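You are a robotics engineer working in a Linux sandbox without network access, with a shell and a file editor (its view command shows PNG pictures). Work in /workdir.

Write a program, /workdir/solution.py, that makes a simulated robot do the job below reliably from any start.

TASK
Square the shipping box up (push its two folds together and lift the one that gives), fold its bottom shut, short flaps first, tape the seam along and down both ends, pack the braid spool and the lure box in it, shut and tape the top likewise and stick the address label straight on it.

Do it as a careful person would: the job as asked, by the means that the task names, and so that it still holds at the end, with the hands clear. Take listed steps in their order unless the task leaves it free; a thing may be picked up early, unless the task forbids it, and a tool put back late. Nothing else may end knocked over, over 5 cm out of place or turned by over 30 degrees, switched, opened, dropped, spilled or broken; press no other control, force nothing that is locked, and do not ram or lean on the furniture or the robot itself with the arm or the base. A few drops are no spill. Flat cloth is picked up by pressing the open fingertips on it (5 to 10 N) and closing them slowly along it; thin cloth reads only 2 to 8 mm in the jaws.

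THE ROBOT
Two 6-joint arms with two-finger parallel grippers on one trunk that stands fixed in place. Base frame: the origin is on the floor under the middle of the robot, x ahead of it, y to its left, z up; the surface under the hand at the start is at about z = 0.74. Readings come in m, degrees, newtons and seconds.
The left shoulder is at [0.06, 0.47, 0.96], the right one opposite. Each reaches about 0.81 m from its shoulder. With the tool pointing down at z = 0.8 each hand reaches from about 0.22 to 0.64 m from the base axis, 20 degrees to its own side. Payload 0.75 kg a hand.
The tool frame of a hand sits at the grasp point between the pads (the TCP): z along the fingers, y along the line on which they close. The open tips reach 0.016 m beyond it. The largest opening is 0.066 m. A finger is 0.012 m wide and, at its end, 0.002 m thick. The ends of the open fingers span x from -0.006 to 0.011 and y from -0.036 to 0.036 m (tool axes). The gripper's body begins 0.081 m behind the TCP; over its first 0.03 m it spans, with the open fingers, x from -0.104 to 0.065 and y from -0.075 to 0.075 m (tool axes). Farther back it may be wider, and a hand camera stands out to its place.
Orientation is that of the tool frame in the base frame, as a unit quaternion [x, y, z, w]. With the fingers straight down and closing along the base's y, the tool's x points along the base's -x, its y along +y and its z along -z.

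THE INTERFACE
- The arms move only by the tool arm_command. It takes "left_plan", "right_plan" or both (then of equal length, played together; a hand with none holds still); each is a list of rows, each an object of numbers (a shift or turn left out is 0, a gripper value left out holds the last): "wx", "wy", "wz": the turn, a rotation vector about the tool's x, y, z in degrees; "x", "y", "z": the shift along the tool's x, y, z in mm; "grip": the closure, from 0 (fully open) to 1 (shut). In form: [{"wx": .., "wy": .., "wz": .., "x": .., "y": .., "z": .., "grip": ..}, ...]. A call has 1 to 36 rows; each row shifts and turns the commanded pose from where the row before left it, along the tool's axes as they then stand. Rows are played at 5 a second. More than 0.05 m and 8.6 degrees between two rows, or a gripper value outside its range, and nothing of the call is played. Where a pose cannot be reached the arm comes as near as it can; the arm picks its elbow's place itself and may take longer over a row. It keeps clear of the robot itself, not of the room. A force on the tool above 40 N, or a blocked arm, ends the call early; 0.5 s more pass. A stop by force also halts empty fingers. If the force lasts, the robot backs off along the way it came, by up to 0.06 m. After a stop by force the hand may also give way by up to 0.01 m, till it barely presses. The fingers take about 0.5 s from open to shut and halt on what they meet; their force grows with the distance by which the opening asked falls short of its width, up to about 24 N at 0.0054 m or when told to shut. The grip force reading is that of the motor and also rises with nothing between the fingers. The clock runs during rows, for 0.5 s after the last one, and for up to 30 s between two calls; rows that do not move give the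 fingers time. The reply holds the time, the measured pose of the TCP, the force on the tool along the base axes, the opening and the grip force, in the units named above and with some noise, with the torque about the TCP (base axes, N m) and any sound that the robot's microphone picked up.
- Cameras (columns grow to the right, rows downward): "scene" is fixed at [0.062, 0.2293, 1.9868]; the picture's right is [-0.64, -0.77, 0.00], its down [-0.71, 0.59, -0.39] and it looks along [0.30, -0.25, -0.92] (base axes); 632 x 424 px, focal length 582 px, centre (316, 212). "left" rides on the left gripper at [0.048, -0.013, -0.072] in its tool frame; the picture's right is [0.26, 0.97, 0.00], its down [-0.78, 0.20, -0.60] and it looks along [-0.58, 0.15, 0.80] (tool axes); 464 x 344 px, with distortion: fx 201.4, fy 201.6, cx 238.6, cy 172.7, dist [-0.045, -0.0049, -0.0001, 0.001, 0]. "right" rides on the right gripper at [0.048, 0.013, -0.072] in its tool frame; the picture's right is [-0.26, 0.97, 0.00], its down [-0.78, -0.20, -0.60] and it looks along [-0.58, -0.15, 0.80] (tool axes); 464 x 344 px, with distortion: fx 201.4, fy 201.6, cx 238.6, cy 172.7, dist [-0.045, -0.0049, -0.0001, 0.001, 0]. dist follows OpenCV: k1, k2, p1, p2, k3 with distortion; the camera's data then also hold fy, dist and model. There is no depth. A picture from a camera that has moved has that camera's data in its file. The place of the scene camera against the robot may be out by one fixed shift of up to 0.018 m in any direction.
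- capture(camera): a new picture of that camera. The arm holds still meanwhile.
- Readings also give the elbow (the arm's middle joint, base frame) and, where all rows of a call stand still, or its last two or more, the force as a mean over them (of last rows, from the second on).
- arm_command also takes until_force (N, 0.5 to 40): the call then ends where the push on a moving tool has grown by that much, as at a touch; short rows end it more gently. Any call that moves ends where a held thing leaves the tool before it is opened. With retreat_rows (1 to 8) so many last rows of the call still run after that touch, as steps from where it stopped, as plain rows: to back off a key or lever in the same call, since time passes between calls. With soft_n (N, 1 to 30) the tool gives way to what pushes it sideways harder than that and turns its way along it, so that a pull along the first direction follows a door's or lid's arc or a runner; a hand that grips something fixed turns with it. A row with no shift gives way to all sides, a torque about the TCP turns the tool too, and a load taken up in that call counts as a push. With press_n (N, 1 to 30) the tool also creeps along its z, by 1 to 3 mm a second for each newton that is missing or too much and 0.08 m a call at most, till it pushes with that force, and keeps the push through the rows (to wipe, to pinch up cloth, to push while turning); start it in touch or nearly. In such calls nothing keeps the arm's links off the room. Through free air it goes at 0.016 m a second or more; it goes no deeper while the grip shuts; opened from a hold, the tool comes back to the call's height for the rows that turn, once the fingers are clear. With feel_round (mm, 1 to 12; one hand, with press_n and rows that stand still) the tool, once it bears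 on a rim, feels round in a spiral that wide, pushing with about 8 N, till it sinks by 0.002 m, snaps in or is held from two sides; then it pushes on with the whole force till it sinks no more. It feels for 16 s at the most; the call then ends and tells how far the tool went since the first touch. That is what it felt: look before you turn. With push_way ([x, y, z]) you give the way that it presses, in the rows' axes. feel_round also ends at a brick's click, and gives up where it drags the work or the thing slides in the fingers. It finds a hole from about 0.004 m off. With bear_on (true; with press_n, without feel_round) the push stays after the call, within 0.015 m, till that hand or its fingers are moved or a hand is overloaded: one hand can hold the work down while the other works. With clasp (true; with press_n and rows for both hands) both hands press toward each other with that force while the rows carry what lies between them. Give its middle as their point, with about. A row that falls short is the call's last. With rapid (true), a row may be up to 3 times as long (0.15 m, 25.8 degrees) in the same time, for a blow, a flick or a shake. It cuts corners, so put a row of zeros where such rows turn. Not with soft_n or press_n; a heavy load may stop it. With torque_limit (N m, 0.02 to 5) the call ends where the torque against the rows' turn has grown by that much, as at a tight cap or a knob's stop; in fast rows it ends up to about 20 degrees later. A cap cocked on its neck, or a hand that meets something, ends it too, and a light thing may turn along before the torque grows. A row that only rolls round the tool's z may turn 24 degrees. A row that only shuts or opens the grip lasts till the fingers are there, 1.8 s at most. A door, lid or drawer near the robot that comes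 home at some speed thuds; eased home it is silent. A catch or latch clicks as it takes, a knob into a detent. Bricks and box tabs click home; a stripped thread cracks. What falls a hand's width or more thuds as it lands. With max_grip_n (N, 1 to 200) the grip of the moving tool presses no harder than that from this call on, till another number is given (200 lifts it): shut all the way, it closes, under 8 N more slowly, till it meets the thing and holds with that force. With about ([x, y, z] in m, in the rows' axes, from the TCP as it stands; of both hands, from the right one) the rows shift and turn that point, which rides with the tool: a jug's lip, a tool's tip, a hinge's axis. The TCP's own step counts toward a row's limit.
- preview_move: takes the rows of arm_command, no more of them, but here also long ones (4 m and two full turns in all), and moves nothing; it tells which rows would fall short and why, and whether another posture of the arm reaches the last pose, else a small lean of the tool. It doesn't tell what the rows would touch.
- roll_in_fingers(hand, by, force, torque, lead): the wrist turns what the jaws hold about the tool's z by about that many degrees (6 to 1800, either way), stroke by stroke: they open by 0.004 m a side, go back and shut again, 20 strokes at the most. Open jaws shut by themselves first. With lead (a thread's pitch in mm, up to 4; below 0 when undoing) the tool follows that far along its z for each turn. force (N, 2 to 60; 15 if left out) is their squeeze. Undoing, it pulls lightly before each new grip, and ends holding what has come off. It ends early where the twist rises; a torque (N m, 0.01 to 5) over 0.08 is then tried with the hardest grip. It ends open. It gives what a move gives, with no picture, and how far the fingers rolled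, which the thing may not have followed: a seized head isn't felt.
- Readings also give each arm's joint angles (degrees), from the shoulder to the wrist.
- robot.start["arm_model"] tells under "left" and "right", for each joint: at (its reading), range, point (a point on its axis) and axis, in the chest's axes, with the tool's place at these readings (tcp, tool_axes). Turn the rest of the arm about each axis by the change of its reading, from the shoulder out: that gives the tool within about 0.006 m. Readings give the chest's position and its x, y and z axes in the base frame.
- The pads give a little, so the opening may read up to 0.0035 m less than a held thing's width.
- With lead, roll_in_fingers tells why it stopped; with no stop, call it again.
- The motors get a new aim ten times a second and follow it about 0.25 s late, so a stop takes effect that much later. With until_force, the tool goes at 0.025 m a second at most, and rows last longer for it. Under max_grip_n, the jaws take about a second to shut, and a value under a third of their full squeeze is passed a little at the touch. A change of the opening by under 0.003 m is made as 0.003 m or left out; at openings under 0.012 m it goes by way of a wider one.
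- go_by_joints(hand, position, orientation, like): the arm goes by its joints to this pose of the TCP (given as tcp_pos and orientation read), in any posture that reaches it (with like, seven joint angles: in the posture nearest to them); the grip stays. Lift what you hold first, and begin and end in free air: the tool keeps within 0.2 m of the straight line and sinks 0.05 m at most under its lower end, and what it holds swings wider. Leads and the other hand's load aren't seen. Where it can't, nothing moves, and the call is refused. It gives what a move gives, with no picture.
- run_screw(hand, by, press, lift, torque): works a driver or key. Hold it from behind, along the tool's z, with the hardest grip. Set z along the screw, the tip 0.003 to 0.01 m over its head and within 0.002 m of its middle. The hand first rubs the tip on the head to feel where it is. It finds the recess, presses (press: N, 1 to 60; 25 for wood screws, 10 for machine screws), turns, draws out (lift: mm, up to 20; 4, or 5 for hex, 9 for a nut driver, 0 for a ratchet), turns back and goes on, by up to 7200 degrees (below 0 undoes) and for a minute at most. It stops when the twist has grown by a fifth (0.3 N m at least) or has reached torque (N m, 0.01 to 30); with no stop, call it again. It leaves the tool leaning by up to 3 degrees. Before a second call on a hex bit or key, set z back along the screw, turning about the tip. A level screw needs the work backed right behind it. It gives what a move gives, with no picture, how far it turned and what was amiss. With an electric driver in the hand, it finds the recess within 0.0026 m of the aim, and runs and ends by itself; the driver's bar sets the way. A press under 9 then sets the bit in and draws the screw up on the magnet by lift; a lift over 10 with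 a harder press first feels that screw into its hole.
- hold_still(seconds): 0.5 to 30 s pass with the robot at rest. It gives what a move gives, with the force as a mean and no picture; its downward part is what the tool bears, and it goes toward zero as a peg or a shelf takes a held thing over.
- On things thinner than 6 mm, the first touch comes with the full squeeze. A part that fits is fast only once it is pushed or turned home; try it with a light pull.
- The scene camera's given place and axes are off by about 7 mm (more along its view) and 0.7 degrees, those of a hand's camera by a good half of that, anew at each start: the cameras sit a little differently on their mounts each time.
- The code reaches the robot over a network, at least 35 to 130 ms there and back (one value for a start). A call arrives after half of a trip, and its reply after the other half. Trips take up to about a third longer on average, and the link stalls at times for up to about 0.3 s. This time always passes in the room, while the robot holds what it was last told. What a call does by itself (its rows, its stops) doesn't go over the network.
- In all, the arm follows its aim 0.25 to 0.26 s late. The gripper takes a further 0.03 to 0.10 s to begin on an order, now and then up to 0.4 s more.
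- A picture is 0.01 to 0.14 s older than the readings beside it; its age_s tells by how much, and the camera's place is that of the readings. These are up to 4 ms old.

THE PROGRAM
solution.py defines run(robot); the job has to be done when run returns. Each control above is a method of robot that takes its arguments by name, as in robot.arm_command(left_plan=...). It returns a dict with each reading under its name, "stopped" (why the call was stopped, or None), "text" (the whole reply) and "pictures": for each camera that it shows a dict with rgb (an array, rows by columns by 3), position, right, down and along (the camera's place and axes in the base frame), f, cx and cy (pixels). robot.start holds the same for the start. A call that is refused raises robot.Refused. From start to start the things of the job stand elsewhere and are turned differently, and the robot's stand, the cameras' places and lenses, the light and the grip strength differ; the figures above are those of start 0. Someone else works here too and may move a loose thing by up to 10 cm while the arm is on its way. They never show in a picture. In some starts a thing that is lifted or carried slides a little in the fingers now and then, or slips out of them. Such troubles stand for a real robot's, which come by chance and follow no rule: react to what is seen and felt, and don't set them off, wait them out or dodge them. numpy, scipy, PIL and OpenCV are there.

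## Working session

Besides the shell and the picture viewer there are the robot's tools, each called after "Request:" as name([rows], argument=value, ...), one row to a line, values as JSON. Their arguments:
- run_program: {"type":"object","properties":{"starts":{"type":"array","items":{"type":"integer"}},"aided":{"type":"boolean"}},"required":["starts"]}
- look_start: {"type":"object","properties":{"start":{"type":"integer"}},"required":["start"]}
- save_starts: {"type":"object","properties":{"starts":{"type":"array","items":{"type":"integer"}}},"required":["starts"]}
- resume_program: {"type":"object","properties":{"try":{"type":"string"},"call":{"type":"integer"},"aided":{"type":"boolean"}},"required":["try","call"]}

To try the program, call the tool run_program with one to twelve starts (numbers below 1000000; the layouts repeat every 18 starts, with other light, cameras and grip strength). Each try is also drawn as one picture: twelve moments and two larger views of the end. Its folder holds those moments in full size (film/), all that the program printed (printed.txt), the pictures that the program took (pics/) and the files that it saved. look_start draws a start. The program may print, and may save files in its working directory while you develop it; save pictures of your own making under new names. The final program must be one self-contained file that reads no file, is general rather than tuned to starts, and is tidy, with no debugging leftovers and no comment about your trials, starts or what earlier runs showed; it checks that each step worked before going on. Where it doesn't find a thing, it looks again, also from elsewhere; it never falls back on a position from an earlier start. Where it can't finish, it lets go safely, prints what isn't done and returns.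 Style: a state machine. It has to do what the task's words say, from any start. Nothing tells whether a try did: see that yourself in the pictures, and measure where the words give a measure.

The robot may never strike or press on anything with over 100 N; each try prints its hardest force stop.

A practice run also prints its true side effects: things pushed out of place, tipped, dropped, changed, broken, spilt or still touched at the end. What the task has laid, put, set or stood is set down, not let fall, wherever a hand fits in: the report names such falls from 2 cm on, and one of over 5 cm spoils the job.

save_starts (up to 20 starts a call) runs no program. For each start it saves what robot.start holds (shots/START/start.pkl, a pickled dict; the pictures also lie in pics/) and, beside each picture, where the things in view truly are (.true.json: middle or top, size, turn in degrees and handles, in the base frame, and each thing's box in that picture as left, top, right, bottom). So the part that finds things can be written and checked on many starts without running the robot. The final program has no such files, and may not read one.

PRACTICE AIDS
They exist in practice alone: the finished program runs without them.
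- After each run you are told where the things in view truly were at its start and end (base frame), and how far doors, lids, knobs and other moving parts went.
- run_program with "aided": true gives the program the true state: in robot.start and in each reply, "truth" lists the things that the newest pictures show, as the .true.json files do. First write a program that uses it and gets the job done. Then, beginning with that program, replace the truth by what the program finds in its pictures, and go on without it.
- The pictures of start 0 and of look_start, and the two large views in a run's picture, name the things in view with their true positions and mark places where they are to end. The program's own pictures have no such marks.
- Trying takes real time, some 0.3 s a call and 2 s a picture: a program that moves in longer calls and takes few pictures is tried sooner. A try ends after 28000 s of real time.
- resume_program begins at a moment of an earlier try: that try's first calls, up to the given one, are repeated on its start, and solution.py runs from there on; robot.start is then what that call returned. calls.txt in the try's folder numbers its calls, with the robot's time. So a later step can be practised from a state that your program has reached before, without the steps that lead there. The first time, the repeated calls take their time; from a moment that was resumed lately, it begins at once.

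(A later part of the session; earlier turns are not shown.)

Request:
run_program(starts=[285,286,287,288,289,290,291,292,293,294,295,296])

```text
start 285: the program ran to its end; ended at 1112 s after 574 calls; force stops 0; side effects: none; picture: runs/166_start285/film.png
truly, at the start (base frame, m): braid spool middle [0.493, 0.196, 0.76], turned 94.0 degrees; shipping box inside top [0.389, -0.039, 0.828], turned -99.0 degrees; lure box middle [0.34, 0.194, 0.757], turned -90.0 degrees; address label middle [0.643, 0.171, 0.815], turned -92.0 degrees; shipping box left bottom flap middle [0.349, 0.002, 0.749], turned to 0.0 degrees (shut 90.0, open 0.0); shipping box front bottom flap middle [0.34, -0.032, 0.742], turned to 0.0 degrees (shut 90.0, open 0.0); shipping box back bottom flap middle [0.313, -0.199, 0.752], turned to 0.0 degrees (shut 90.0, open 0.0); shipping box left wall middle [0.438, -0.012, 0.749], turned to 2.0 degrees (shut 90.0, open 0.0); shipping box back wall middle [0.406, -0.214, 0.752], turned to 178.0 degrees (shut 90.0, open 0.0); reel tail plate middle [0.485, 0.9, 0.801], turned -90.0 degrees; shipping box left top flap middle [0.527, -0.026, 0.749], turned to 0.0 degrees (shut 90.0, open 0.0); shipping box front top flap middle [0.525, -0.062, 0.742], turned to 0.0 degrees (shut 90.0, open 0.0); black crank grip middle [0.48, 0.535, 0.766], turned -90.0 degrees; black drag washer middle [0.55, 0.62, 0.759], turned -90.0 degrees; shipping box back top flap middle [0.498, -0.229, 0.752], turned to 0.0 degrees (shut 90.0, open 0.0); parts board middle [0.555, 0.635, 0.751], turned -90.0 degrees
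truly, at the end (base frame, m): shipping box middle [0.442, -0.033, 0.792], turned -34.0 degrees; address label middle [0.419, -0.073, 0.845], turned -125.0 degrees; red tape gun middle [0.459, -0.422, 0.769], turned -6.0 degrees; gold cap nut middle [0.55, 0.55, 0.757], turned -90.0 degrees; black drag washer middle [0.55, 0.62, 0.759], turned -90.0 degrees; shipping box back wall middle [0.35, -0.181, 0.792], turned to 92.1 degrees (shut 90.0, open 0.0); shipping box back top flap middle [0.374, -0.145, 0.843], turned to 90.1 degrees (shut 90.0, open 0.0)
truly, parts that move: shipping box left bottom flap turns from 90 (shut) to 0 (open) degrees: 0 at the start, 0 to 144.1 on the way, 89.7 at the end; shipping box front bottom flap turns from 90 (shut) to 0 (open) degrees: 0 at the start, -10.8 to 90.3 on the way, 90 at the end; shipping box back bottom flap turns from 90 (shut) to 0 (open) degrees: 0 at the start, -13.2 to 90.3 on the way, 90 at the end; shipping box left wall turns from 90 (shut) to 0 (open) degrees: 2 at the start, 2 to 135 on the way, 87.9 at the end; shipping box back wall turns from 90 (shut) to 0 (open) degrees: 178 at the start, 45 to 178 on the way, 92.1 at the end; shipping box left top flap turns from 90 (shut) to 0 (open) degrees: 0 at the start, -1.6 to 143.5 on the way, 90 at the end; shipping box front top flap turns from 90 (shut) to 0 (open) degrees: 0 at the start, 0 to 90.3 on the way, 90.3 at the end; shipping box back top flap turns from 90 (shut) to 0 (open) degrees: 0 at the start, -1.4 to 90.3 on the way, 90.1 at the end
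The box is packed, taped and labelled.

start 286: the program ran to its end; ended at 1219 s after 629 calls; force stops 0; side effects: none; picture: runs/166_start286/film.png
truly, at the start (base frame, m): shipping box middle [0.463, -0.074, 0.742], turned -73.0 degrees; braid spool middle [0.438, 0.17, 0.76], turned 127.0 degrees; shipping box inside top [0.42, -0.087, 0.828], turned -73.0 degrees; lure box middle [0.329, 0.174, 0.757], turned -110.0 degrees; address label middle [0.553, 0.155, 0.815], turned -93.0 degrees; shipping box left bottom flap middle [0.367, -0.066, 0.749], turned to 0.0 degrees (shut 90.0, open 0.0); label feeder middle [0.579, 0.153, 0.777], turned -93.0 degrees; shipping box front bottom flap middle [0.373, -0.101, 0.742], turned to 0.0 degrees (shut 90.0, open 0.0); shipping box left wall middle [0.453, -0.04, 0.749], turned to 2.0 degrees (shut 90.0, open 0.0); shipping box left top flap middle [0.539, -0.014, 0.749], turned to 0.0 degrees (shut 90.0, open 0.0); shipping box back bottom flap middle [0.423, -0.263, 0.752], turned to 0.0 degrees (shut 90.0, open 0.0); shipping box front top flap middle [0.553, -0.046, 0.742], turned to 0.0 degrees (shut 90.0, open 0.0); shipping box back wall middle [0.513, -0.236, 0.752], turned to 178.0 degrees (shut 90.0, open 0.0); black crank grip middle [0.48, 0.535, 0.766], turned -90.0 degrees
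truly, at the end (base frame, m): shipping box middle [0.44, -0.025, 0.792], turned -36.0 degrees; address label middle [0.412, -0.065, 0.845], turned -125.0 degrees; black crank grip middle [0.48, 0.535, 0.766], turned -90.0 degrees; flanged drag sleeve middle [0.48, 0.62, 0.759], turned -90.0 degrees; red tape gun middle [0.526, -0.417, 0.769], turned 14.0 degrees; gold cap nut middle [0.55, 0.55, 0.757], turned -90.0 degrees; black drag washer middle [0.55, 0.62, 0.759], turned -90.0 degrees
truly, parts that move: shipping box left bottom flap turns from 90 (shut) to 0 (open) degrees: 0 at the start, 0 to 144.3 on the way, 89.7 at the end; shipping box front bottom flap turns from 90 (shut) to 0 (open) degrees: 0 at the start, -12 to 90.3 on the way, 90 at the end; shipping box left wall turns from 90 (shut) to 0 (open) degrees: 2 at the start, 2 to 135 on the way, 88.4 at the end; shipping box left top flap turns from 90 (shut) to 0 (open) degrees: 0 at the start, -1.2 to 143.2 on the way, 90 at the end; shipping box back bottom flap turns from 90 (shut) to 0 (open) degrees: 0 at the start, -12.3 to 90.3 on the way, 90 at the end; shipping box front top flap turns from 90 (shut) to 0 (open) degrees: 0 at the start, -1.4 to 90.3 on the way, 90.3 at the end; shipping box back wall turns from 90 (shut) to 0 (open) degrees: 178 at the start, 45 to 178 on the way, 91.6 at the end; shipping box back top flap turns from 90 (shut) to 0 (open) degrees: 0 at the start, -1.2 to 90.3 on the way, 90.2 at the end
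Trouble in fetch_gun: stopped in row 17 (right hand): the held thing left the tool; the commanded pose is now the measured one
The box is packed, taped and labelled.

start 287: the program ran to its end; ended at 1116 s after 585 calls; force stops 0; side effects: none; picture: runs/166_start287/film.png
truly, at the start (base frame, m): shipping box middle [0.447, -0.12, 0.742], turned -83.0 degrees; braid spool middle [0.433, 0.094, 0.76], turned -19.0 degrees; shipping box inside top [0.402, -0.125, 0.828], turned -83.0 degrees; lure box middle [0.399, 0.208, 0.757], turned 146.0 degrees; address label middle [0.59, 0.14, 0.815], turned -88.0 degrees; shipping box front bottom flap middle [0.353, -0.131, 0.742], turned to 0.0 degrees (shut 90.0, open 0.0); shipping box back bottom flap middle [0.373, -0.3, 0.752], turned to 0.0 degrees (shut 90.0, open 0.0); shipping box left bottom flap middle [0.353, -0.095, 0.749], turned to 0.0 degrees (shut 90.0, open 0.0); shipping box back wall middle [0.466, -0.289, 0.752], turned to 178.0 degrees (shut 90.0, open 0.0); shipping box left wall middle [0.443, -0.085, 0.749], turned to 2.0 degrees (shut 90.0, open 0.0); label feeder middle [0.616, 0.141, 0.777], turned -88.0 degrees; shipping box front top flap middle [0.54, -0.109, 0.742], turned to 0.0 degrees (shut 90.0, open 0.0); shipping box left top flap middle [0.532, -0.075, 0.749], turned to 0.0 degrees (shut 90.0, open 0.0); shipping box back top flap middle [0.559, -0.278, 0.752], turned to 0.0 degrees (shut 90.0, open 0.0); black crank grip middle [0.53, 0.485, 0.766], turned -90.0 degrees; red tape gun middle [0.546, -0.488, 0.769], turned 20.0 degrees
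truly, at the end (base frame, m): shipping box middle [0.442, -0.028, 0.792], turned -32.0 degrees; address label middle [0.42, -0.068, 0.845], turned -122.0 degrees; black crank grip middle [0.53, 0.485, 0.766], turned -90.0 degrees; flanged drag sleeve middle [0.53, 0.57, 0.759], turned -90.0 degrees; red tape gun middle [0.552, -0.486, 0.769], turned 20.0 degrees; gold cap nut middle [0.6, 0.5, 0.757], turned -90.0 degrees; black drag washer middle [0.6, 0.57, 0.759], turned -90.0 degrees; shipping box back wall middle [0.356, -0.179, 0.792], turned to 92.2 degrees (shut 90.0, open 0.0)
truly, parts that move: shipping box front bottom flap turns from 90 (shut) to 0 (open) degrees: 0 at the start, -11.7 to 90.3 on the way, 90 at the end; shipping box back bottom flap turns from 90 (shut) to 0 (open) degrees: 0 at the start, -12.1 to 90.3 on the way, 90 at the end; shipping box left bottom flap turns from 90 (shut) to 0 (open) degrees: 0 at the start, 0 to 144.3 on the way, 89.7 at the end; shipping box back wall turns from 90 (shut) to 0 (open) degrees: 178 at the start, 45 to 178 on the way, 92.2 at the end; shipping box left wall turns from 90 (shut) to 0 (open) degrees: 2 at the start, 2 to 135 on the way, 87.8 at the end; shipping box front top flap turns from 90 (shut) to 0 (open) degrees: 0 at the start, 0 to 90.3 on the way, 90.3 at the end; shipping box left top flap turns from 90 (shut) to 0 (open) degrees: 0 at the start, -1.3 to 143.9 on the way, 90 at the end; shipping box back top flap turns from 90 (shut) to 0 (open) degrees: 0 at the start, -1.3 to 90.3 on the way, 90.1 at the end
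The box is packed, taped and labelled.

start 288: the program ran to its end; ended at 1122 s after 588 calls; force stops 0; side effects: none; picture: runs/166_start288/film.png
truly, at the start (base frame, m): shipping box middle [0.4, -0.09, 0.742], turned -90.0 degrees; braid spool middle [0.358, 0.067, 0.76], turned -87.0 degrees; shipping box inside top [0.355, -0.09, 0.828], turned -90.0 degrees; lure box middle [0.29, 0.14, 0.757], turned -87.0 degrees; address label middle [0.52, 0.14, 0.815], turned -90.0 degrees; shipping box front bottom flap middle [0.306, -0.09, 0.742], turned to 0.0 degrees (shut 90.0, open 0.0); shipping box left bottom flap middle [0.31, -0.055, 0.749], turned to 0.0 degrees (shut 90.0, open 0.0); shipping box back bottom flap middle [0.306, -0.26, 0.752], turned to 0.0 degrees (shut 90.0, open 0.0); shipping box left wall middle [0.4, -0.055, 0.749], turned to 2.0 degrees (shut 90.0, open 0.0); shipping box back wall middle [0.4, -0.26, 0.752], turned to 178.0 degrees (shut 90.0, open 0.0); shipping box left top flap middle [0.49, -0.055, 0.749], turned to 0.0 degrees (shut 90.0, open 0.0); shipping box front top flap middle [0.494, -0.09, 0.742], turned to 0.0 degrees (shut 90.0, open 0.0); label feeder middle [0.546, 0.14, 0.777], turned -90.0 degrees; shipping box back top flap middle [0.494, -0.26, 0.752], turned to 0.0 degrees (shut 90.0, open 0.0); black crank grip middle [0.43, 0.485, 0.766], turned -90.0 degrees; red tape gun middle [0.414, -0.491, 0.769], turned 10.0 degrees
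truly, at the end (base frame, m): shipping box middle [0.451, -0.03, 0.792], turned -35.0 degrees; address label middle [0.427, -0.069, 0.845], turned -125.0 degrees; black crank grip middle [0.43, 0.485, 0.766], turned -90.0 degrees; red tape gun middle [0.414, -0.493, 0.769], turned 10.0 degrees; flanged drag sleeve middle [0.43, 0.57, 0.759], turned -90.0 degrees; gold cap nut middle [0.5, 0.5, 0.757], turned -90.0 degrees; black drag washer middle [0.5, 0.57, 0.759], turned -90.0 degrees; parts board middle [0.505, 0.585, 0.751], turned -90.0 degrees; crank arm middle [0.573, 0.51, 0.772], turned 180.0 degrees; shipping box back wall middle [0.356, -0.175, 0.792], turned to 91.9 degrees (shut 90.0, open 0.0)
truly, parts that move: shipping box front bottom flap turns from 90 (shut) to 0 (open) degrees: 0 at the start, -11.8 to 90.3 on the way, 90 at the end; shipping box left bottom flap turns from 90 (shut) to 0 (open) degrees: 0 at the start, 0 to 144.2 on the way, 89.7 at the end; shipping box back bottom flap turns from 90 (shut) to 0 (open) degrees: 0 at the start, -12.5 to 90.3 on the way, 90 at the end; shipping box left wall turns from 90 (shut) to 0 (open) degrees: 2 at the start, 2 to 135 on the way, 88.1 at the end; shipping box back wall turns from 90 (shut) to 0 (open) degrees: 178 at the start, 45 to 178 on the way, 91.9 at the end; shipping box left top flap turns from 90 (shut) to 0 (open) degrees: 0 at the start, -1.5 to 143.1 on the way, 90 at the end; shipping box front top flap turns from 90 (shut) to 0 (open) degrees: 0 at the start, 0 to 90.3 on the way, 90.3 at the end; shipping box back top flap turns from 90 (shut) to 0 (open) degrees: 0 at the start, -2.5 to 90.3 on the way, 90.1 at the end
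The box is packed, taped and labelled.

start 289: the program ran to its end; ended at 1118 s after 572 calls; force stops 0; side effects: none; picture: runs/166_start289/film.png
truly, at the start (base frame, m): shipping box middle [0.384, -0.011, 0.742], turned -107.0 degrees; braid spool middle [0.436, 0.177, 0.76], turned -137.0 degrees; shipping box inside top [0.341, 0.002, 0.828], turned -107.0 degrees; lure box middle [0.342, 0.328, 0.757], turned 112.0 degrees; address label middle [0.551, 0.245, 0.815], turned -115.0 degrees; shipping box back wall middle [0.335, -0.174, 0.752], turned to 178.0 degrees (shut 90.0, open 0.0); shipping box left wall middle [0.394, 0.023, 0.749], turned to 2.0 degrees (shut 90.0, open 0.0); shipping box front bottom flap middle [0.294, 0.016, 0.742], turned to 0.0 degrees (shut 90.0, open 0.0); shipping box back bottom flap middle [0.245, -0.147, 0.752], turned to 0.0 degrees (shut 90.0, open 0.0); shipping box left bottom flap middle [0.307, 0.049, 0.749], turned to 0.0 degrees (shut 90.0, open 0.0); shipping box front top flap middle [0.474, -0.037, 0.742], turned to 0.0 degrees (shut 90.0, open 0.0); shipping box back top flap middle [0.425, -0.2, 0.752], turned to 0.0 degrees (shut 90.0, open 0.0); shipping box left top flap middle [0.48, -0.003, 0.749], turned to 0.0 degrees (shut 90.0, open 0.0); label feeder middle [0.575, 0.234, 0.777], turned -115.0 degrees; black crank grip middle [0.43, 0.585, 0.766], turned -90.0 degrees; red tape gun middle [0.45, -0.395, 0.769], turned 24.0 degrees
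truly, at the end (base frame, m): shipping box middle [0.442, -0.02, 0.792], turned -34.0 degrees; address label middle [0.42, -0.06, 0.845], turned -123.0 degrees; black crank grip middle [0.43, 0.585, 0.766], turned -90.0 degrees; red tape gun middle [0.458, -0.402, 0.769], turned 20.0 degrees; gold cap nut middle [0.5, 0.6, 0.757], turned -90.0 degrees; flanged drag sleeve middle [0.43, 0.67, 0.759], turned -90.0 degrees; label feeder middle [0.575, 0.234, 0.777], turned -115.0 degrees; black drag washer middle [0.5, 0.67, 0.759], turned -90.0 degrees; crank arm middle [0.573, 0.61, 0.772], turned -180.0 degrees
truly, parts that move: shipping box back wall turns from 90 (shut) to 0 (open) degrees: 178 at the start, 45 to 178 on the way, 92 at the end; shipping box left wall turns from 90 (shut) to 0 (open) degrees: 2 at the start, 2 to 135 on the way, 88 at the end; shipping box front bottom flap turns from 90 (shut) to 0 (open) degrees: 0 at the start, -10.8 to 90.3 on the way, 90 at the end; shipping box back bottom flap turns from 90 (shut) to 0 (open) degrees: 0 at the start, -12.7 to 90.3 on the way, 90 at the end; shipping box left bottom flap turns from 90 (shut) to 0 (open) degrees: 0 at the start, 0 to 143.9 on the way, 89.7 at the end; shipping box front top flap turns from 90 (shut) to 0 (open) degrees: 0 at the start, 0 to 90.3 on the way, 90.3 at the end; shipping box back top flap turns from 90 (shut) to 0 (open) degrees: 0 at the start, -1.8 to 90.3 on the way, 90.1 at the end; shipping box left top flap turns from 90 (shut) to 0 (open) degrees: 0 at the start, -1.5 to 143.4 on the way, 90 at the end
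The box is packed, taped and labelled.

start 290: the program ran to its end; ended at 1229 s after 645 calls; force stops 0; side effects: none; picture: runs/166_start290/film.png
truly, at the start (base frame, m): braid spool middle [0.418, 0.152, 0.76], turned -67.0 degrees; shipping box inside top [0.355, -0.09, 0.828], turned -90.0 degrees; lure box middle [0.254, 0.204, 0.757], turned 94.0 degrees; address label middle [0.52, 0.14, 0.815], turned -90.0 degrees; shipping box left bottom flap middle [0.31, -0.055, 0.749], turned to 0.0 degrees (shut 90.0, open 0.0); shipping box front bottom flap middle [0.306, -0.09, 0.742], turned to 0.0 degrees (shut 90.0, open 0.0); shipping box left wall middle [0.4, -0.055, 0.749], turned to 2.0 degrees (shut 90.0, open 0.0); label feeder middle [0.546, 0.14, 0.777], turned -90.0 degrees; shipping box back bottom flap middle [0.306, -0.26, 0.752], turned to 0.0 degrees (shut 90.0, open 0.0); shipping box left top flap middle [0.49, -0.055, 0.749], turned to 0.0 degrees (shut 90.0, open 0.0); shipping box back wall middle [0.4, -0.26, 0.752], turned to 178.0 degrees (shut 90.0, open 0.0); shipping box front top flap middle [0.494, -0.09, 0.742], turned to 0.0 degrees (shut 90.0, open 0.0); shipping box back top flap middle [0.494, -0.26, 0.752], turned to 0.0 degrees (shut 90.0, open 0.0); black crank grip middle [0.43, 0.485, 0.766], turned -90.0 degrees
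truly, at the end (base frame, m): address label middle [0.405, -0.078, 0.845], turned -125.0 degrees; black crank grip middle [0.43, 0.485, 0.766], turned -90.0 degrees; red tape gun middle [0.422, -0.492, 0.769], turned 9.0 degrees; flanged drag sleeve middle [0.43, 0.57, 0.759], turned -90.0 degrees; gold cap nut middle [0.5, 0.5, 0.757], turned -90.0 degrees; black drag washer middle [0.5, 0.57, 0.759], turned -90.0 degrees; parts board middle [0.505, 0.585, 0.751], turned -90.0 degrees; crank arm middle [0.573, 0.51, 0.772], turned -180.0 degrees; shipping box back wall middle [0.336, -0.183, 0.792], turned to 92.0 degrees (shut 90.0, open 0.0)
truly, parts that move: shipping box left bottom flap turns from 90 (shut) to 0 (open) degrees: 0 at the start, 0 to 144.1 on the way, 89.7 at the end; shipping box front bottom flap turns from 90 (shut) to 0 (open) degrees: 0 at the start, -10 to 90.3 on the way, 90 at the end; shipping box left wall turns from 90 (shut) to 0 (open) degrees: 2 at the start, 2 to 135 on the way, 88 at the end; shipping box back bottom flap turns from 90 (shut) to 0 (open) degrees: 0 at the start, -11 to 90.3 on the way, 90 at the end; shipping box left top flap turns from 90 (shut) to 0 (open) degrees: 0 at the start, -1 to 143.2 on the way, 90 at the end; shipping box back wall turns from 90 (shut) to 0 (open) degrees: 178 at the start, 45 to 178 on the way, 92 at the end; shipping box front top flap turns from 90 (shut) to 0 (open) degrees: 0 at the start, 0 to 90.3 on the way, 90.3 at the end; shipping box back top flap turns from 90 (shut) to 0 (open) degrees: 0 at the start, -1.6 to 90.3 on the way, 90.1 at the end
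The box is packed, taped and labelled.

start 291: the program ran to its end; ended at 1169 s after 606 calls; force stops 0; side effects: none; picture: runs/166_start291/film.png
truly, at the start (base frame, m): shipping box middle [0.4, -0.14, 0.742], turned -90.0 degrees; braid spool middle [0.383, 0.111, 0.76], turned -95.0 degrees; shipping box inside top [0.355, -0.14, 0.828], turned -90.0 degrees; lure box middle [0.283, 0.071, 0.757], turned 96.0 degrees; address label middle [0.52, 0.09, 0.815], turned -90.0 degrees; shipping box back wall middle [0.4, -0.31, 0.752], turned to 178.0 degrees (shut 90.0, open 0.0); shipping box back bottom flap middle [0.306, -0.31, 0.752], turned to 0.0 degrees (shut 90.0, open 0.0); shipping box front bottom flap middle [0.306, -0.14, 0.742], turned to 0.0 degrees (shut 90.0, open 0.0); shipping box left wall middle [0.4, -0.105, 0.749], turned to 2.0 degrees (shut 90.0, open 0.0); shipping box left bottom flap middle [0.31, -0.105, 0.749], turned to 0.0 degrees (shut 90.0, open 0.0); label feeder middle [0.546, 0.09, 0.777], turned -90.0 degrees; shipping box back top flap middle [0.494, -0.31, 0.752], turned to 0.0 degrees (shut 90.0, open 0.0); shipping box front top flap middle [0.494, -0.14, 0.742], turned to 0.0 degrees (shut 90.0, open 0.0); shipping box left top flap middle [0.49, -0.105, 0.749], turned to 0.0 degrees (shut 90.0, open 0.0); red tape gun middle [0.414, -0.541, 0.769], turned 10.0 degrees; black crank grip middle [0.43, 0.435, 0.766], turned -90.0 degrees
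truly, at the end (base frame, m): address label middle [0.401, -0.1, 0.845], turned -124.0 degrees; black crank grip middle [0.43, 0.435, 0.766], turned -90.0 degrees; flanged drag sleeve middle [0.43, 0.52, 0.759], turned -90.0 degrees; red tape gun middle [0.421, -0.542, 0.769], turned 9.0 degrees; gold cap nut middle [0.5, 0.45, 0.757], turned -90.0 degrees; black drag washer middle [0.5, 0.52, 0.759], turned -90.0 degrees; parts board middle [0.505, 0.535, 0.751], turned -90.0 degrees; crank arm middle [0.573, 0.46, 0.772], turned -180.0 degrees; shipping box back top flap middle [0.355, -0.172, 0.843], turned to 90.1 degrees (shut 90.0, open 0.0); shipping box back wall middle [0.331, -0.208, 0.792], turned to 91.5 degrees (shut 90.0, open 0.0); shipping box right top flap middle [0.443, -0.18, 0.839], turned to 90.0 degrees (shut 90.0, open 0.0)
truly, parts that move: shipping box back wall turns from 90 (shut) to 0 (open) degrees: 178 at the start, 45 to 178 on the way, 91.5 at the end; shipping box back bottom flap turns from 90 (shut) to 0 (open) degrees: 0 at the start, -13.7 to 90.3 on the way, 90 at the end; shipping box front bottom flap turns from 90 (shut) to 0 (open) degrees: 0 at the start, -11.3 to 90.3 on the way, 90 at the end; shipping box left wall turns from 90 (shut) to 0 (open) degrees: 2 at the start, 2 to 135 on the way, 88.5 at the end; shipping box left bottom flap turns from 90 (shut) to 0 (open) degrees: 0 at the start, 0 to 144.4 on the way, 89.7 at the end; shipping box back top flap turns from 90 (shut) to 0 (open) degrees: 0 at the start, -1.2 to 90.3 on the way, 90.1 at the end; shipping box front top flap turns from 90 (shut) to 0 (open) degrees: 0 at the start, -0.1 to 90.3 on the way, 90.3 at the end; shipping box left top flap turns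 from 90 (shut) to 0 (open) degrees: 0 at the start, -1.5 to 143.4 on the way, 90 at the end
The box is packed, taped and labelled.

start 292: the program ran to its end; ended at 1172 s after 592 calls; force stops 0; side effects: none; picture: runs/166_start292/film.png
truly, at the start (base frame, m): shipping box middle [0.45, -0.09, 0.742], turned -90.0 degrees; braid spool middle [0.41, 0.085, 0.76], turned -173.0 degrees; shipping box inside top [0.405, -0.09, 0.828], turned -90.0 degrees; lure box middle [0.389, 0.234, 0.757], turned -20.0 degrees; address label middle [0.57, 0.14, 0.815], turned -90.0 degrees; shipping box front bottom flap middle [0.356, -0.09, 0.742], turned to 0.0 degrees (shut 90.0, open 0.0); shipping box left bottom flap middle [0.36, -0.055, 0.749], turned to 0.0 degrees (shut 90.0, open 0.0); shipping box back bottom flap middle [0.356, -0.26, 0.752], turned to 0.0 degrees (shut 90.0, open 0.0); shipping box left wall middle [0.45, -0.055, 0.749], turned to 2.0 degrees (shut 90.0, open 0.0); shipping box back wall middle [0.45, -0.26, 0.752], turned to 178.0 degrees (shut 90.0, open 0.0); shipping box left top flap middle [0.54, -0.055, 0.749], turned to 0.0 degrees (shut 90.0, open 0.0); shipping box front top flap middle [0.544, -0.09, 0.742], turned to 0.0 degrees (shut 90.0, open 0.0); label feeder middle [0.596, 0.14, 0.777], turned -90.0 degrees; shipping box back top flap middle [0.544, -0.26, 0.752], turned to 0.0 degrees (shut 90.0, open 0.0); black crank grip middle [0.48, 0.485, 0.766], turned -90.0 degrees; red tape gun middle [0.464, -0.491, 0.769], turned 10.0 degrees
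truly, at the end (base frame, m): shipping box middle [0.449, -0.026, 0.792], turned -34.0 degrees; address label middle [0.423, -0.066, 0.845], turned -125.0 degrees; black crank grip middle [0.48, 0.485, 0.766], turned -90.0 degrees; red tape gun middle [0.473, -0.512, 0.769], turned 8.0 degrees; gold cap nut middle [0.55, 0.5, 0.757], turned -90.0 degrees; black drag washer middle [0.55, 0.57, 0.759], turned -90.0 degrees; parts board middle [0.555, 0.585, 0.751], turned -90.0 degrees; crank arm middle [0.623, 0.51, 0.772], turned 180.0 degrees
truly, parts that move: shipping box front bottom flap turns from 90 (shut) to 0 (open) degrees: 0 at the start, -10.7 to 90.3 on the way, 90 at the end; shipping box left bottom flap turns from 90 (shut) to 0 (open) degrees: 0 at the start, 0 to 144.3 on the way, 89.7 at the end; shipping box back bottom flap turns from 90 (shut) to 0 (open) degrees: 0 at the start, -13.2 to 90.3 on the way, 90 at the end; shipping box left wall turns from 90 (shut) to 0 (open) degrees: 2 at the start, 2 to 135 on the way, 88.1 at the end; shipping box back wall turns from 90 (shut) to 0 (open) degrees: 178 at the start, 45 to 178 on the way, 91.9 at the end; shipping box left top flap turns from 90 (shut) to 0 (open) degrees: 0 at the start, -1.6 to 143.2 on the way, 90 at the end; shipping box front top flap turns from 90 (shut) to 0 (open) degrees: 0 at the start, -1.7 to 90.3 on the way, 90.3 at the end; shipping box back top flap turns from 90 (shut) to 0 (open) degrees: 0 at the start, -1.9 to 90.3 on the way, 90.1 at the end
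The box is packed, taped and labelled.

start 293: the program ran to its end; ended at 1211 s after 612 calls; force stops 0; side effects: none; picture: runs/166_start293/film.png
truly, at the start (base frame, m): shipping box middle [0.385, -0.166, 0.742], turned -77.0 degrees; braid spool middle [0.399, 0.04, 0.76], turned 93.0 degrees; shipping box inside top [0.341, -0.176, 0.828], turned -77.0 degrees; lure box middle [0.338, 0.146, 0.757], turned -33.0 degrees; address label middle [0.56, 0.111, 0.815], turned -92.0 degrees; shipping box left bottom flap middle [0.289, -0.152, 0.749], turned to 0.0 degrees (shut 90.0, open 0.0); shipping box front bottom flap middle [0.293, -0.187, 0.742], turned to 0.0 degrees (shut 90.0, open 0.0); shipping box left wall middle [0.377, -0.132, 0.749], turned to 2.0 degrees (shut 90.0, open 0.0); label feeder middle [0.586, 0.11, 0.777], turned -92.0 degrees; shipping box back bottom flap middle [0.331, -0.353, 0.752], turned to 0.0 degrees (shut 90.0, open 0.0); shipping box left top flap middle [0.464, -0.112, 0.749], turned to 0.0 degrees (shut 90.0, open 0.0); shipping box back wall middle [0.423, -0.332, 0.752], turned to 178.0 degrees (shut 90.0, open 0.0); shipping box front top flap middle [0.476, -0.145, 0.742], turned to 0.0 degrees (shut 90.0, open 0.0); shipping box back top flap middle [0.514, -0.311, 0.752], turned to 0.0 degrees (shut 90.0, open 0.0); black crank grip middle [0.43, 0.435, 0.766], turned -90.0 degrees
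truly, at the end (base frame, m): shipping box middle [0.437, -0.012, 0.792], turned -34.0 degrees; address label middle [0.414, -0.053, 0.845], turned -123.0 degrees; black crank grip middle [0.43, 0.435, 0.766], turned -90.0 degrees; red tape gun middle [0.419, -0.555, 0.769], turned 4.0 degrees; gold cap nut middle [0.5, 0.45, 0.757], turned -90.0 degrees; black drag washer middle [0.5, 0.52, 0.759], turned -90.0 degrees; parts board middle [0.505, 0.535, 0.751], turned -90.0 degrees; crank arm middle [0.573, 0.46, 0.772], turned 180.0 degrees
truly, parts that move: shipping box left bottom flap turns from 90 (shut) to 0 (open) degrees: 0 at the start, 0 to 144.5 on the way, 89.7 at the end; shipping box front bottom flap turns from 90 (shut) to 0 (open) degrees: 0 at the start, -10.8 to 90.3 on the way, 90 at the end; shipping box left wall turns from 90 (shut) to 0 (open) degrees: 2 at the start, 2 to 135 on the way, 87.8 at the end; shipping box back bottom flap turns from 90 (shut) to 0 (open) degrees: 0 at the start, -13.2 to 90.3 on the way, 90 at the end; shipping box left top flap turns from 90 (shut) to 0 (open) degrees: 0 at the start, -1.6 to 143.9 on the way, 90 at the end; shipping box back wall turns from 90 (shut) to 0 (open) degrees: 178 at the start, 45 to 178 on the way, 92.2 at the end; shipping box front top flap turns from 90 (shut) to 0 (open) degrees: 0 at the start, -1.4 to 90.3 on the way, 90.3 at the end; shipping box back top flap turns from 90 (shut) to 0 (open) degrees: 0 at the start, -2.9 to 90.3 on the way, 90.2 at the end
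Trouble in fetch_gun: stopped in row 7 (right hand): the held thing left the tool; the commanded pose is now the measured one
The box is packed, taped and labelled.

start 294: the program ran to its end; ended at 1118 s after 577 calls; force stops 0; side effects: none; picture: runs/166_start294/film.png
truly, at the start (base frame, m): shipping box middle [0.329, -0.102, 0.742], turned -75.0 degrees; braid spool middle [0.303, 0.189, 0.76], turned 84.0 degrees; shipping box inside top [0.286, -0.114, 0.828], turned -75.0 degrees; lure box middle [0.405, 0.12, 0.757], turned -109.0 degrees; address label middle [0.552, 0.164, 0.815], turned -93.0 degrees; shipping box left wall middle [0.32, -0.068, 0.749], turned to 2.0 degrees (shut 90.0, open 0.0); shipping box left top flap middle [0.407, -0.045, 0.749], turned to 0.0 degrees (shut 90.0, open 0.0); shipping box left bottom flap middle [0.233, -0.092, 0.749], turned to 0.0 degrees (shut 90.0, open 0.0); shipping box front top flap middle [0.42, -0.078, 0.742], turned to 0.0 degrees (shut 90.0, open 0.0); shipping box front bottom flap middle [0.239, -0.127, 0.742], turned to 0.0 degrees (shut 90.0, open 0.0); shipping box back wall middle [0.374, -0.266, 0.752], turned to 178.0 degrees (shut 90.0, open 0.0); shipping box back top flap middle [0.464, -0.241, 0.752], turned to 0.0 degrees (shut 90.0, open 0.0); shipping box back bottom flap middle [0.283, -0.291, 0.752], turned to 0.0 degrees (shut 90.0, open 0.0); label feeder middle [0.578, 0.163, 0.777], turned -93.0 degrees; leaflet middle [0.713, -0.149, 0.873], turned -94.0 degrees
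truly, at the end (base frame, m): address label middle [0.425, -0.067, 0.845], turned -126.0 degrees; black crank grip middle [0.43, 0.485, 0.766], turned -90.0 degrees; red tape gun middle [0.432, -0.533, 0.769], turned -2.0 degrees; flanged drag sleeve middle [0.43, 0.57, 0.759], turned -90.0 degrees; gold cap nut middle [0.5, 0.5, 0.757], turned -90.0 degrees; black drag washer middle [0.5, 0.57, 0.759], turned -90.0 degrees; parts board middle [0.505, 0.585, 0.751], turned -90.0 degrees; crank arm middle [0.573, 0.51, 0.772], turned -180.0 degrees
truly, parts that move: shipping box left wall turns from 90 (shut) to 0 (open) degrees: 2 at the start, 2 to 135 on the way, 89.1 at the end; shipping box left top flap turns from 90 (shut) to 0 (open) degrees: 0 at the start, -1.5 to 144 on the way, 90 at the end; shipping box left bottom flap turns from 90 (shut) to 0 (open) degrees: 0 at the start, 0 to 144 on the way, 89.7 at the end; shipping box front top flap turns from 90 (shut) to 0 (open) degrees: 0 at the start, 0 to 90.3 on the way, 90.3 at the end; shipping box front bottom flap turns from 90 (shut) to 0 (open) degrees: 0 at the start, -11.5 to 90.3 on the way, 90 at the end; shipping box back wall turns from 90 (shut) to 0 (open) degrees: 178 at the start, 45 to 178 on the way, 90.9 at the end; shipping box back top flap turns from 90 (shut) to 0 (open) degrees: 0 at the start, -1.9 to 90.3 on the way, 90.2 at the end; shipping box back bottom flap turns from 90 (shut) to 0 (open) degrees: 0 at the start, -13.1 to 90.3 on the way, 90 at the end
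The box is packed, taped and labelled.

start 295: the program ran to its end; ended at 1093 s after 577 calls; force stops 0; side effects: none; picture: runs/166_start295/film.png
truly, at the start (base frame, m): braid spool middle [0.394, 0.173, 0.76], turned -99.0 degrees; shipping box inside top [0.355, -0.09, 0.828], turned -90.0 degrees; lure box middle [0.249, 0.2, 0.757], turned 90.0 degrees; address label middle [0.52, 0.14, 0.815], turned -90.0 degrees; shipping box left bottom flap middle [0.31, -0.055, 0.749], turned to 0.0 degrees (shut 90.0, open 0.0); shipping box front bottom flap middle [0.306, -0.09, 0.742], turned to 0.0 degrees (shut 90.0, open 0.0); shipping box left wall middle [0.4, -0.055, 0.749], turned to 2.0 degrees (shut 90.0, open 0.0); shipping box back bottom flap middle [0.306, -0.26, 0.752], turned to 0.0 degrees (shut 90.0, open 0.0); shipping box left top flap middle [0.49, -0.055, 0.749], turned to 0.0 degrees (shut 90.0, open 0.0); shipping box front top flap middle [0.494, -0.09, 0.742], turned to 0.0 degrees (shut 90.0, open 0.0); shipping box back wall middle [0.4, -0.26, 0.752], turned to 178.0 degrees (shut 90.0, open 0.0); shipping box back top flap middle [0.494, -0.26, 0.752], turned to 0.0 degrees (shut 90.0, open 0.0); label feeder middle [0.546, 0.14, 0.777], turned -90.0 degrees; leaflet middle [0.734, -0.175, 0.873], turned -90.0 degrees; red tape gun middle [0.414, -0.491, 0.769], turned 10.0 degrees
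truly, at the end (base frame, m): shipping box middle [0.443, -0.022, 0.792], turned -35.0 degrees; address label middle [0.42, -0.061, 0.845], turned -126.0 degrees; black crank grip middle [0.43, 0.485, 0.766], turned -90.0 degrees; red tape gun middle [0.419, -0.493, 0.769], turned 10.0 degrees; flanged drag sleeve middle [0.43, 0.57, 0.759], turned -90.0 degrees; gold cap nut middle [0.5, 0.5, 0.757], turned -90.0 degrees; black drag washer middle [0.5, 0.57, 0.759], turned -90.0 degrees; parts board middle [0.505, 0.585, 0.751], turned -90.0 degrees; crank arm middle [0.573, 0.51, 0.772], turned 180.0 degrees
truly, parts that move: shipping box left bottom flap turns from 90 (shut) to 0 (open) degrees: 0 at the start, 0 to 144.2 on the way, 89.7 at the end; shipping box front bottom flap turns from 90 (shut) to 0 (open) degrees: 0 at the start, -11.8 to 90.3 on the way, 90 at the end; shipping box left wall turns from 90 (shut) to 0 (open) degrees: 2 at the start, 2 to 135 on the way, 88 at the end; shipping box back bottom flap turns from 90 (shut) to 0 (open) degrees: 0 at the start, -10.1 to 90.3 on the way, 90 at the end; shipping box left top flap turns from 90 (shut) to 0 (open) degrees: 0 at the start, -1.4 to 143.4 on the way, 90 at the end; shipping box front top flap turns from 90 (shut) to 0 (open) degrees: 0 at the start, -0.3 to 90.3 on the way, 90.3 at the end; shipping box back wall turns from 90 (shut) to 0 (open) degrees: 178 at the start, 45 to 178 on the way, 92 at the end; shipping box back top flap turns from 90 (shut) to 0 (open) degrees: 0 at the start, -1.4 to 90.3 on the way, 90.2 at the end
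The box is packed, taped and labelled.

start 296: the program ran to its end; ended at 1247 s after 637 calls; force stops 0; side effects: none; picture: runs/166_start296/film.png
truly, at the start (base frame, m): shipping box middle [0.45, -0.14, 0.742], turned -90.0 degrees; braid spool middle [0.464, 0.036, 0.76], turned 100.0 degrees; shipping box inside top [0.405, -0.14, 0.828], turned -90.0 degrees; lure box middle [0.363, 0.125, 0.757], turned -11.0 degrees; address label middle [0.57, 0.09, 0.815], turned -90.0 degrees; shipping box left bottom flap middle [0.36, -0.105, 0.749], turned to 0.0 degrees (shut 90.0, open 0.0); shipping box front bottom flap middle [0.356, -0.14, 0.742], turned to 0.0 degrees (shut 90.0, open 0.0); shipping box back bottom flap middle [0.356, -0.31, 0.752], turned to 0.0 degrees (shut 90.0, open 0.0); shipping box left wall middle [0.45, -0.105, 0.749], turned to 2.0 degrees (shut 90.0, open 0.0); shipping box back wall middle [0.45, -0.31, 0.752], turned to 178.0 degrees (shut 90.0, open 0.0); label feeder middle [0.596, 0.09, 0.777], turned -90.0 degrees; shipping box left top flap middle [0.54, -0.105, 0.749], turned to 0.0 degrees (shut 90.0, open 0.0); shipping box front top flap middle [0.544, -0.14, 0.742], turned to 0.0 degrees (shut 90.0, open 0.0); shipping box back top flap middle [0.544, -0.31, 0.752], turned to 0.0 degrees (shut 90.0, open 0.0); black crank grip middle [0.48, 0.435, 0.766], turned -90.0 degrees
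truly, at the end (base frame, m): shipping box middle [0.433, -0.025, 0.792], turned -30.0 degrees; address label middle [0.409, -0.066, 0.845], turned -121.0 degrees; black crank grip middle [0.48, 0.435, 0.766], turned -90.0 degrees; flanged drag sleeve middle [0.48, 0.52, 0.759], turned -90.0 degrees; red tape gun middle [0.466, -0.543, 0.769], turned 9.0 degrees; gold cap nut middle [0.55, 0.45, 0.757], turned -90.0 degrees; black drag washer middle [0.55, 0.52, 0.759], turned -90.0 degrees; parts board middle [0.555, 0.535, 0.751], turned -90.0 degrees; crank arm middle [0.623, 0.46, 0.772], turned 180.0 degrees
truly, parts that move: shipping box left bottom flap turns from 90 (shut) to 0 (open) degrees: 0 at the start, 0 to 143.6 on the way, 89.7 at the end; shipping box front bottom flap turns from 90 (shut) to 0 (open) degrees: 0 at the start, -10.6 to 90.3 on the way, 90 at the end; shipping box back bottom flap turns from 90 (shut) to 0 (open) degrees: 0 at the start, -12.5 to 90.3 on the way, 90 at the end; shipping box left wall turns from 90 (shut) to 0 (open) degrees: 2 at the start, 2 to 134.5 on the way, 88.7 at the end; shipping box back wall turns from 90 (shut) to 0 (open) degrees: 178 at the start, 45.5 to 178 on the way, 91.3 at the end; shipping box left top flap turns from 90 (shut) to 0 (open) degrees: 0 at the start, -1.6 to 142.5 on the way, 90 at the end; shipping box front top flap turns from 90 (shut) to 0 (open) degrees: 0 at the start, -1.4 to 90.3 on the way, 90.3 at the end; shipping box back top flap turns from 90 (shut) to 0 (open) degrees: 0 at the start, -2.1 to 90.3 on the way, 90.2 at the end
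The box is packed, taped and labelled.
```

```bash
cd /workdir && md5sum solution.py solution_final_166.py && wc -l solution.py && ls | head -80 && cat /tmp/sheet.py && cat /tmp/ends.py && cat /tmp/inside.py
```

```text
f80e76c440f82cbbd8e30695fee247c0  solution.py
f80e76c440f82cbbd8e30695fee247c0  solution_final_166.py
2356 solution.py
dev
pics
runs
shots
solution.py
solution_final_126.py
solution_final_142.py
solution_final_148.py
solution_final_155.py
solution_final_164.py
solution_final_166.py
src
src_111
src_115
src_120
src_125
src_137
src_140
src_142
src_148
src_154
src_155
src_164
src_166
src_hook
src_pre_wrap
start0
import sys,glob
from PIL import Image, ImageDraw
tr=sys.argv[1]; starts=[int(s) for s in sys.argv[2:]]
ims=[]
for s in starts:
    f=sorted(glob.glob(f'runs/{tr}_start{s}/film/*.png'))[-1]
    im=Image.open(f).convert('RGB')
    print(s,im.size)
    w,h=im.size
    c=im.crop((int(w*0.36),int(h*0.22),int(w*0.70),int(h*0.72))).resize((400,394),Image.LANCZOS)
    ImageDraw.Draw(c).text((4,4),str(s),fill=(255,0,0))
    ims.append(c)
W=4; H=(len(ims)+W-1)//W
sh=Image.new('RGB',(400*W,394*H))
for i,c in enumerate(ims): sh.paste(c,((i%W)*400,(i//W)*394))
sh.save('/tmp/sheet.png')
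import sys,glob,os
from PIL import Image, ImageDraw
tr=sys.argv[1]; starts=[int(s) for s in sys.argv[2:]]
rows=[]
for s in starts:
    fs=sorted(glob.glob(f'runs/{tr}_start{s}/pics/*.png'),key=lambda f:int(os.path.basename(f).split('_')[0]))
    k=[os.path.basename(f).split('_')[1][0] for f in fs]
    row=[]
    for i in range(6,len(fs)-2):
        if ''.join(k[i:i+3])=='slr' and ''.join(k[i-5:i])=='rrrrr' and i>40:
            for j in (1,2):
                im=Image.open(fs[i+j]).convert('RGB').resize((280,208))
                ImageDraw.Draw(im).text((4,4),f'{s} {os.path.basename(fs[i+j])}',fill=(255,0,0))
                row.append(im)
    rows.append(row); print(s,len(row)//2)
W=max(len(r) for r in rows)
sh=Image.new('RGB',(280*W,208*len(rows)))
for y,r in enumerate(rows):
    for x,im in enumerate(r): sh.paste(im,(x*280,y*208))
sh.save('/tmp/ends.png')
import sys,glob,os
from PIL import Image, ImageDraw
tr=sys.argv[1]; ims=[]
def pics(s): return sorted(glob.glob(f'runs/{tr}_start{s}/pics/*.png'),key=lambda f:int(os.path.basename(f).split('_')[0]))
def add(s,f,crop=None):
    im=Image.open(f).convert('RGB')
    if crop: im=im.crop(crop)
    im=im.resize((320,237)); ImageDraw.Draw(im).text((4,4),f'{s} {os.path.basename(f)}',fill=(255,0,0)); ims.append(im)
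for s in map(int,sys.argv[2:]):
    fs=pics(s); k=''.join(os.path.basename(f).split('_')[1][0] for f in fs)
    i=k.rfind('slrsslrs'); print(s,i,k[max(i-45,0):i+10]); add(s,fs[i+2])
for s in (277,281): add(s,pics(s)[-1])
W=5; sh=Image.new('RGB',(320*W,237*((len(ims)+W-1)//W)))
for i,c in enumerate(ims): sh.paste(c,((i%W)*320,(i//W)*237))
sh.save('/tmp/a.png')
ims=[]
for f in pics(278):
    n=int(os.path.basename(f).split('_')[0])
    if 345<n<560 and 'left' in f: add(278,f)
W=6; sh=Image.new('RGB',(320*W,237*((len(ims)+W-1)//W)))
for i,c in enumerate(ims): sh.paste(c,((i%W)*320,(i//W)*237))
sh.resize((int(sh.width*.8),int(sh.height*.8))).save('/tmp/b.png')
```

```bash
cd /workdir && python3 /tmp/sheet.py 166 $(seq 285 296) && python3 /tmp/ends.py 166 285 286 287 288 289 290 && cp /tmp/ends.png /tmp/ends1.png && python3 /tmp/ends.py 166 291 292 293 294 295 296 && cp /tmp/ends.png /tmp/ends2.png
sed -e '/^for s in (277,281)/d' -e '/^ims=\[\]$/,$d' /tmp/inside.py > /tmp/inside2.py && python3 /tmp/inside2.py 166 $(seq 285 296)
```

```text
285 (640, 400)
286 (640, 400)
287 (640, 400)
288 (640, 400)
289 (640, 400)
290 (640, 400)
291 (640, 400)
292 (640, 400)
293 (640, 400)
294 (640, 400)
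295 (640, 400)
296 (640, 400)
285 2
286 2
287 2
288 2
289 2
290 2
291 2
292 2
293 2
294 2
295 2
296 2
285 104 rlrlrlsrrrrrrrrrrrrrrslrsslrlsllslslsllslsslrslrsslrsrs
286 101 lrlrlrlrlsrrrrrrrrrrrslrsslrlsllslslsllslsslrslrsslrsrs
287 104 rlrlrlsrrrrrrrrrrrrrrslrsslrlsllslslsllslsslrslrsslrsrs
288 107 lrlsrrrrrrrrrrrrrrslrsslrslrlsllslslsllslsslrslrsslrsrs
289 101 lrlrlrlrlsrrrrrrrrrrrslrsslrlsllslslsllslsslrslrsslrsrs
290 123 rlrlrlsrrrrrrrrrrrrrrslrsslrlsllslslsllslsslrslrsslrsrs
291 104 rlrlrlsrrrrrrrrrrrslrsslrlsllsllslslsllslsslrslrsslrsrs
292 106 rlrlsrrrrrrrrrrrrrrslrsslrlslsllslslsllslsslrslrsslrsrs
293 104 rlrlrlsrrrrrrrrrrrrrrslrsslrlsllslslsllslsslrslrsslrsrs
294 101 lrlrlrlrlsrrrrrrrrrrrslrsslrlsllslslsllslsslrslrsslrsrs
295 104 rlrlrlsrrrrrrrrrrrrrrslrsslrlsllslslsllslsslrslrsslrsrs
296 120 lrlrlrlrlsrrrrrrrrrrrslrsslrlsllslslsllslsslrslrsslrsrs
```

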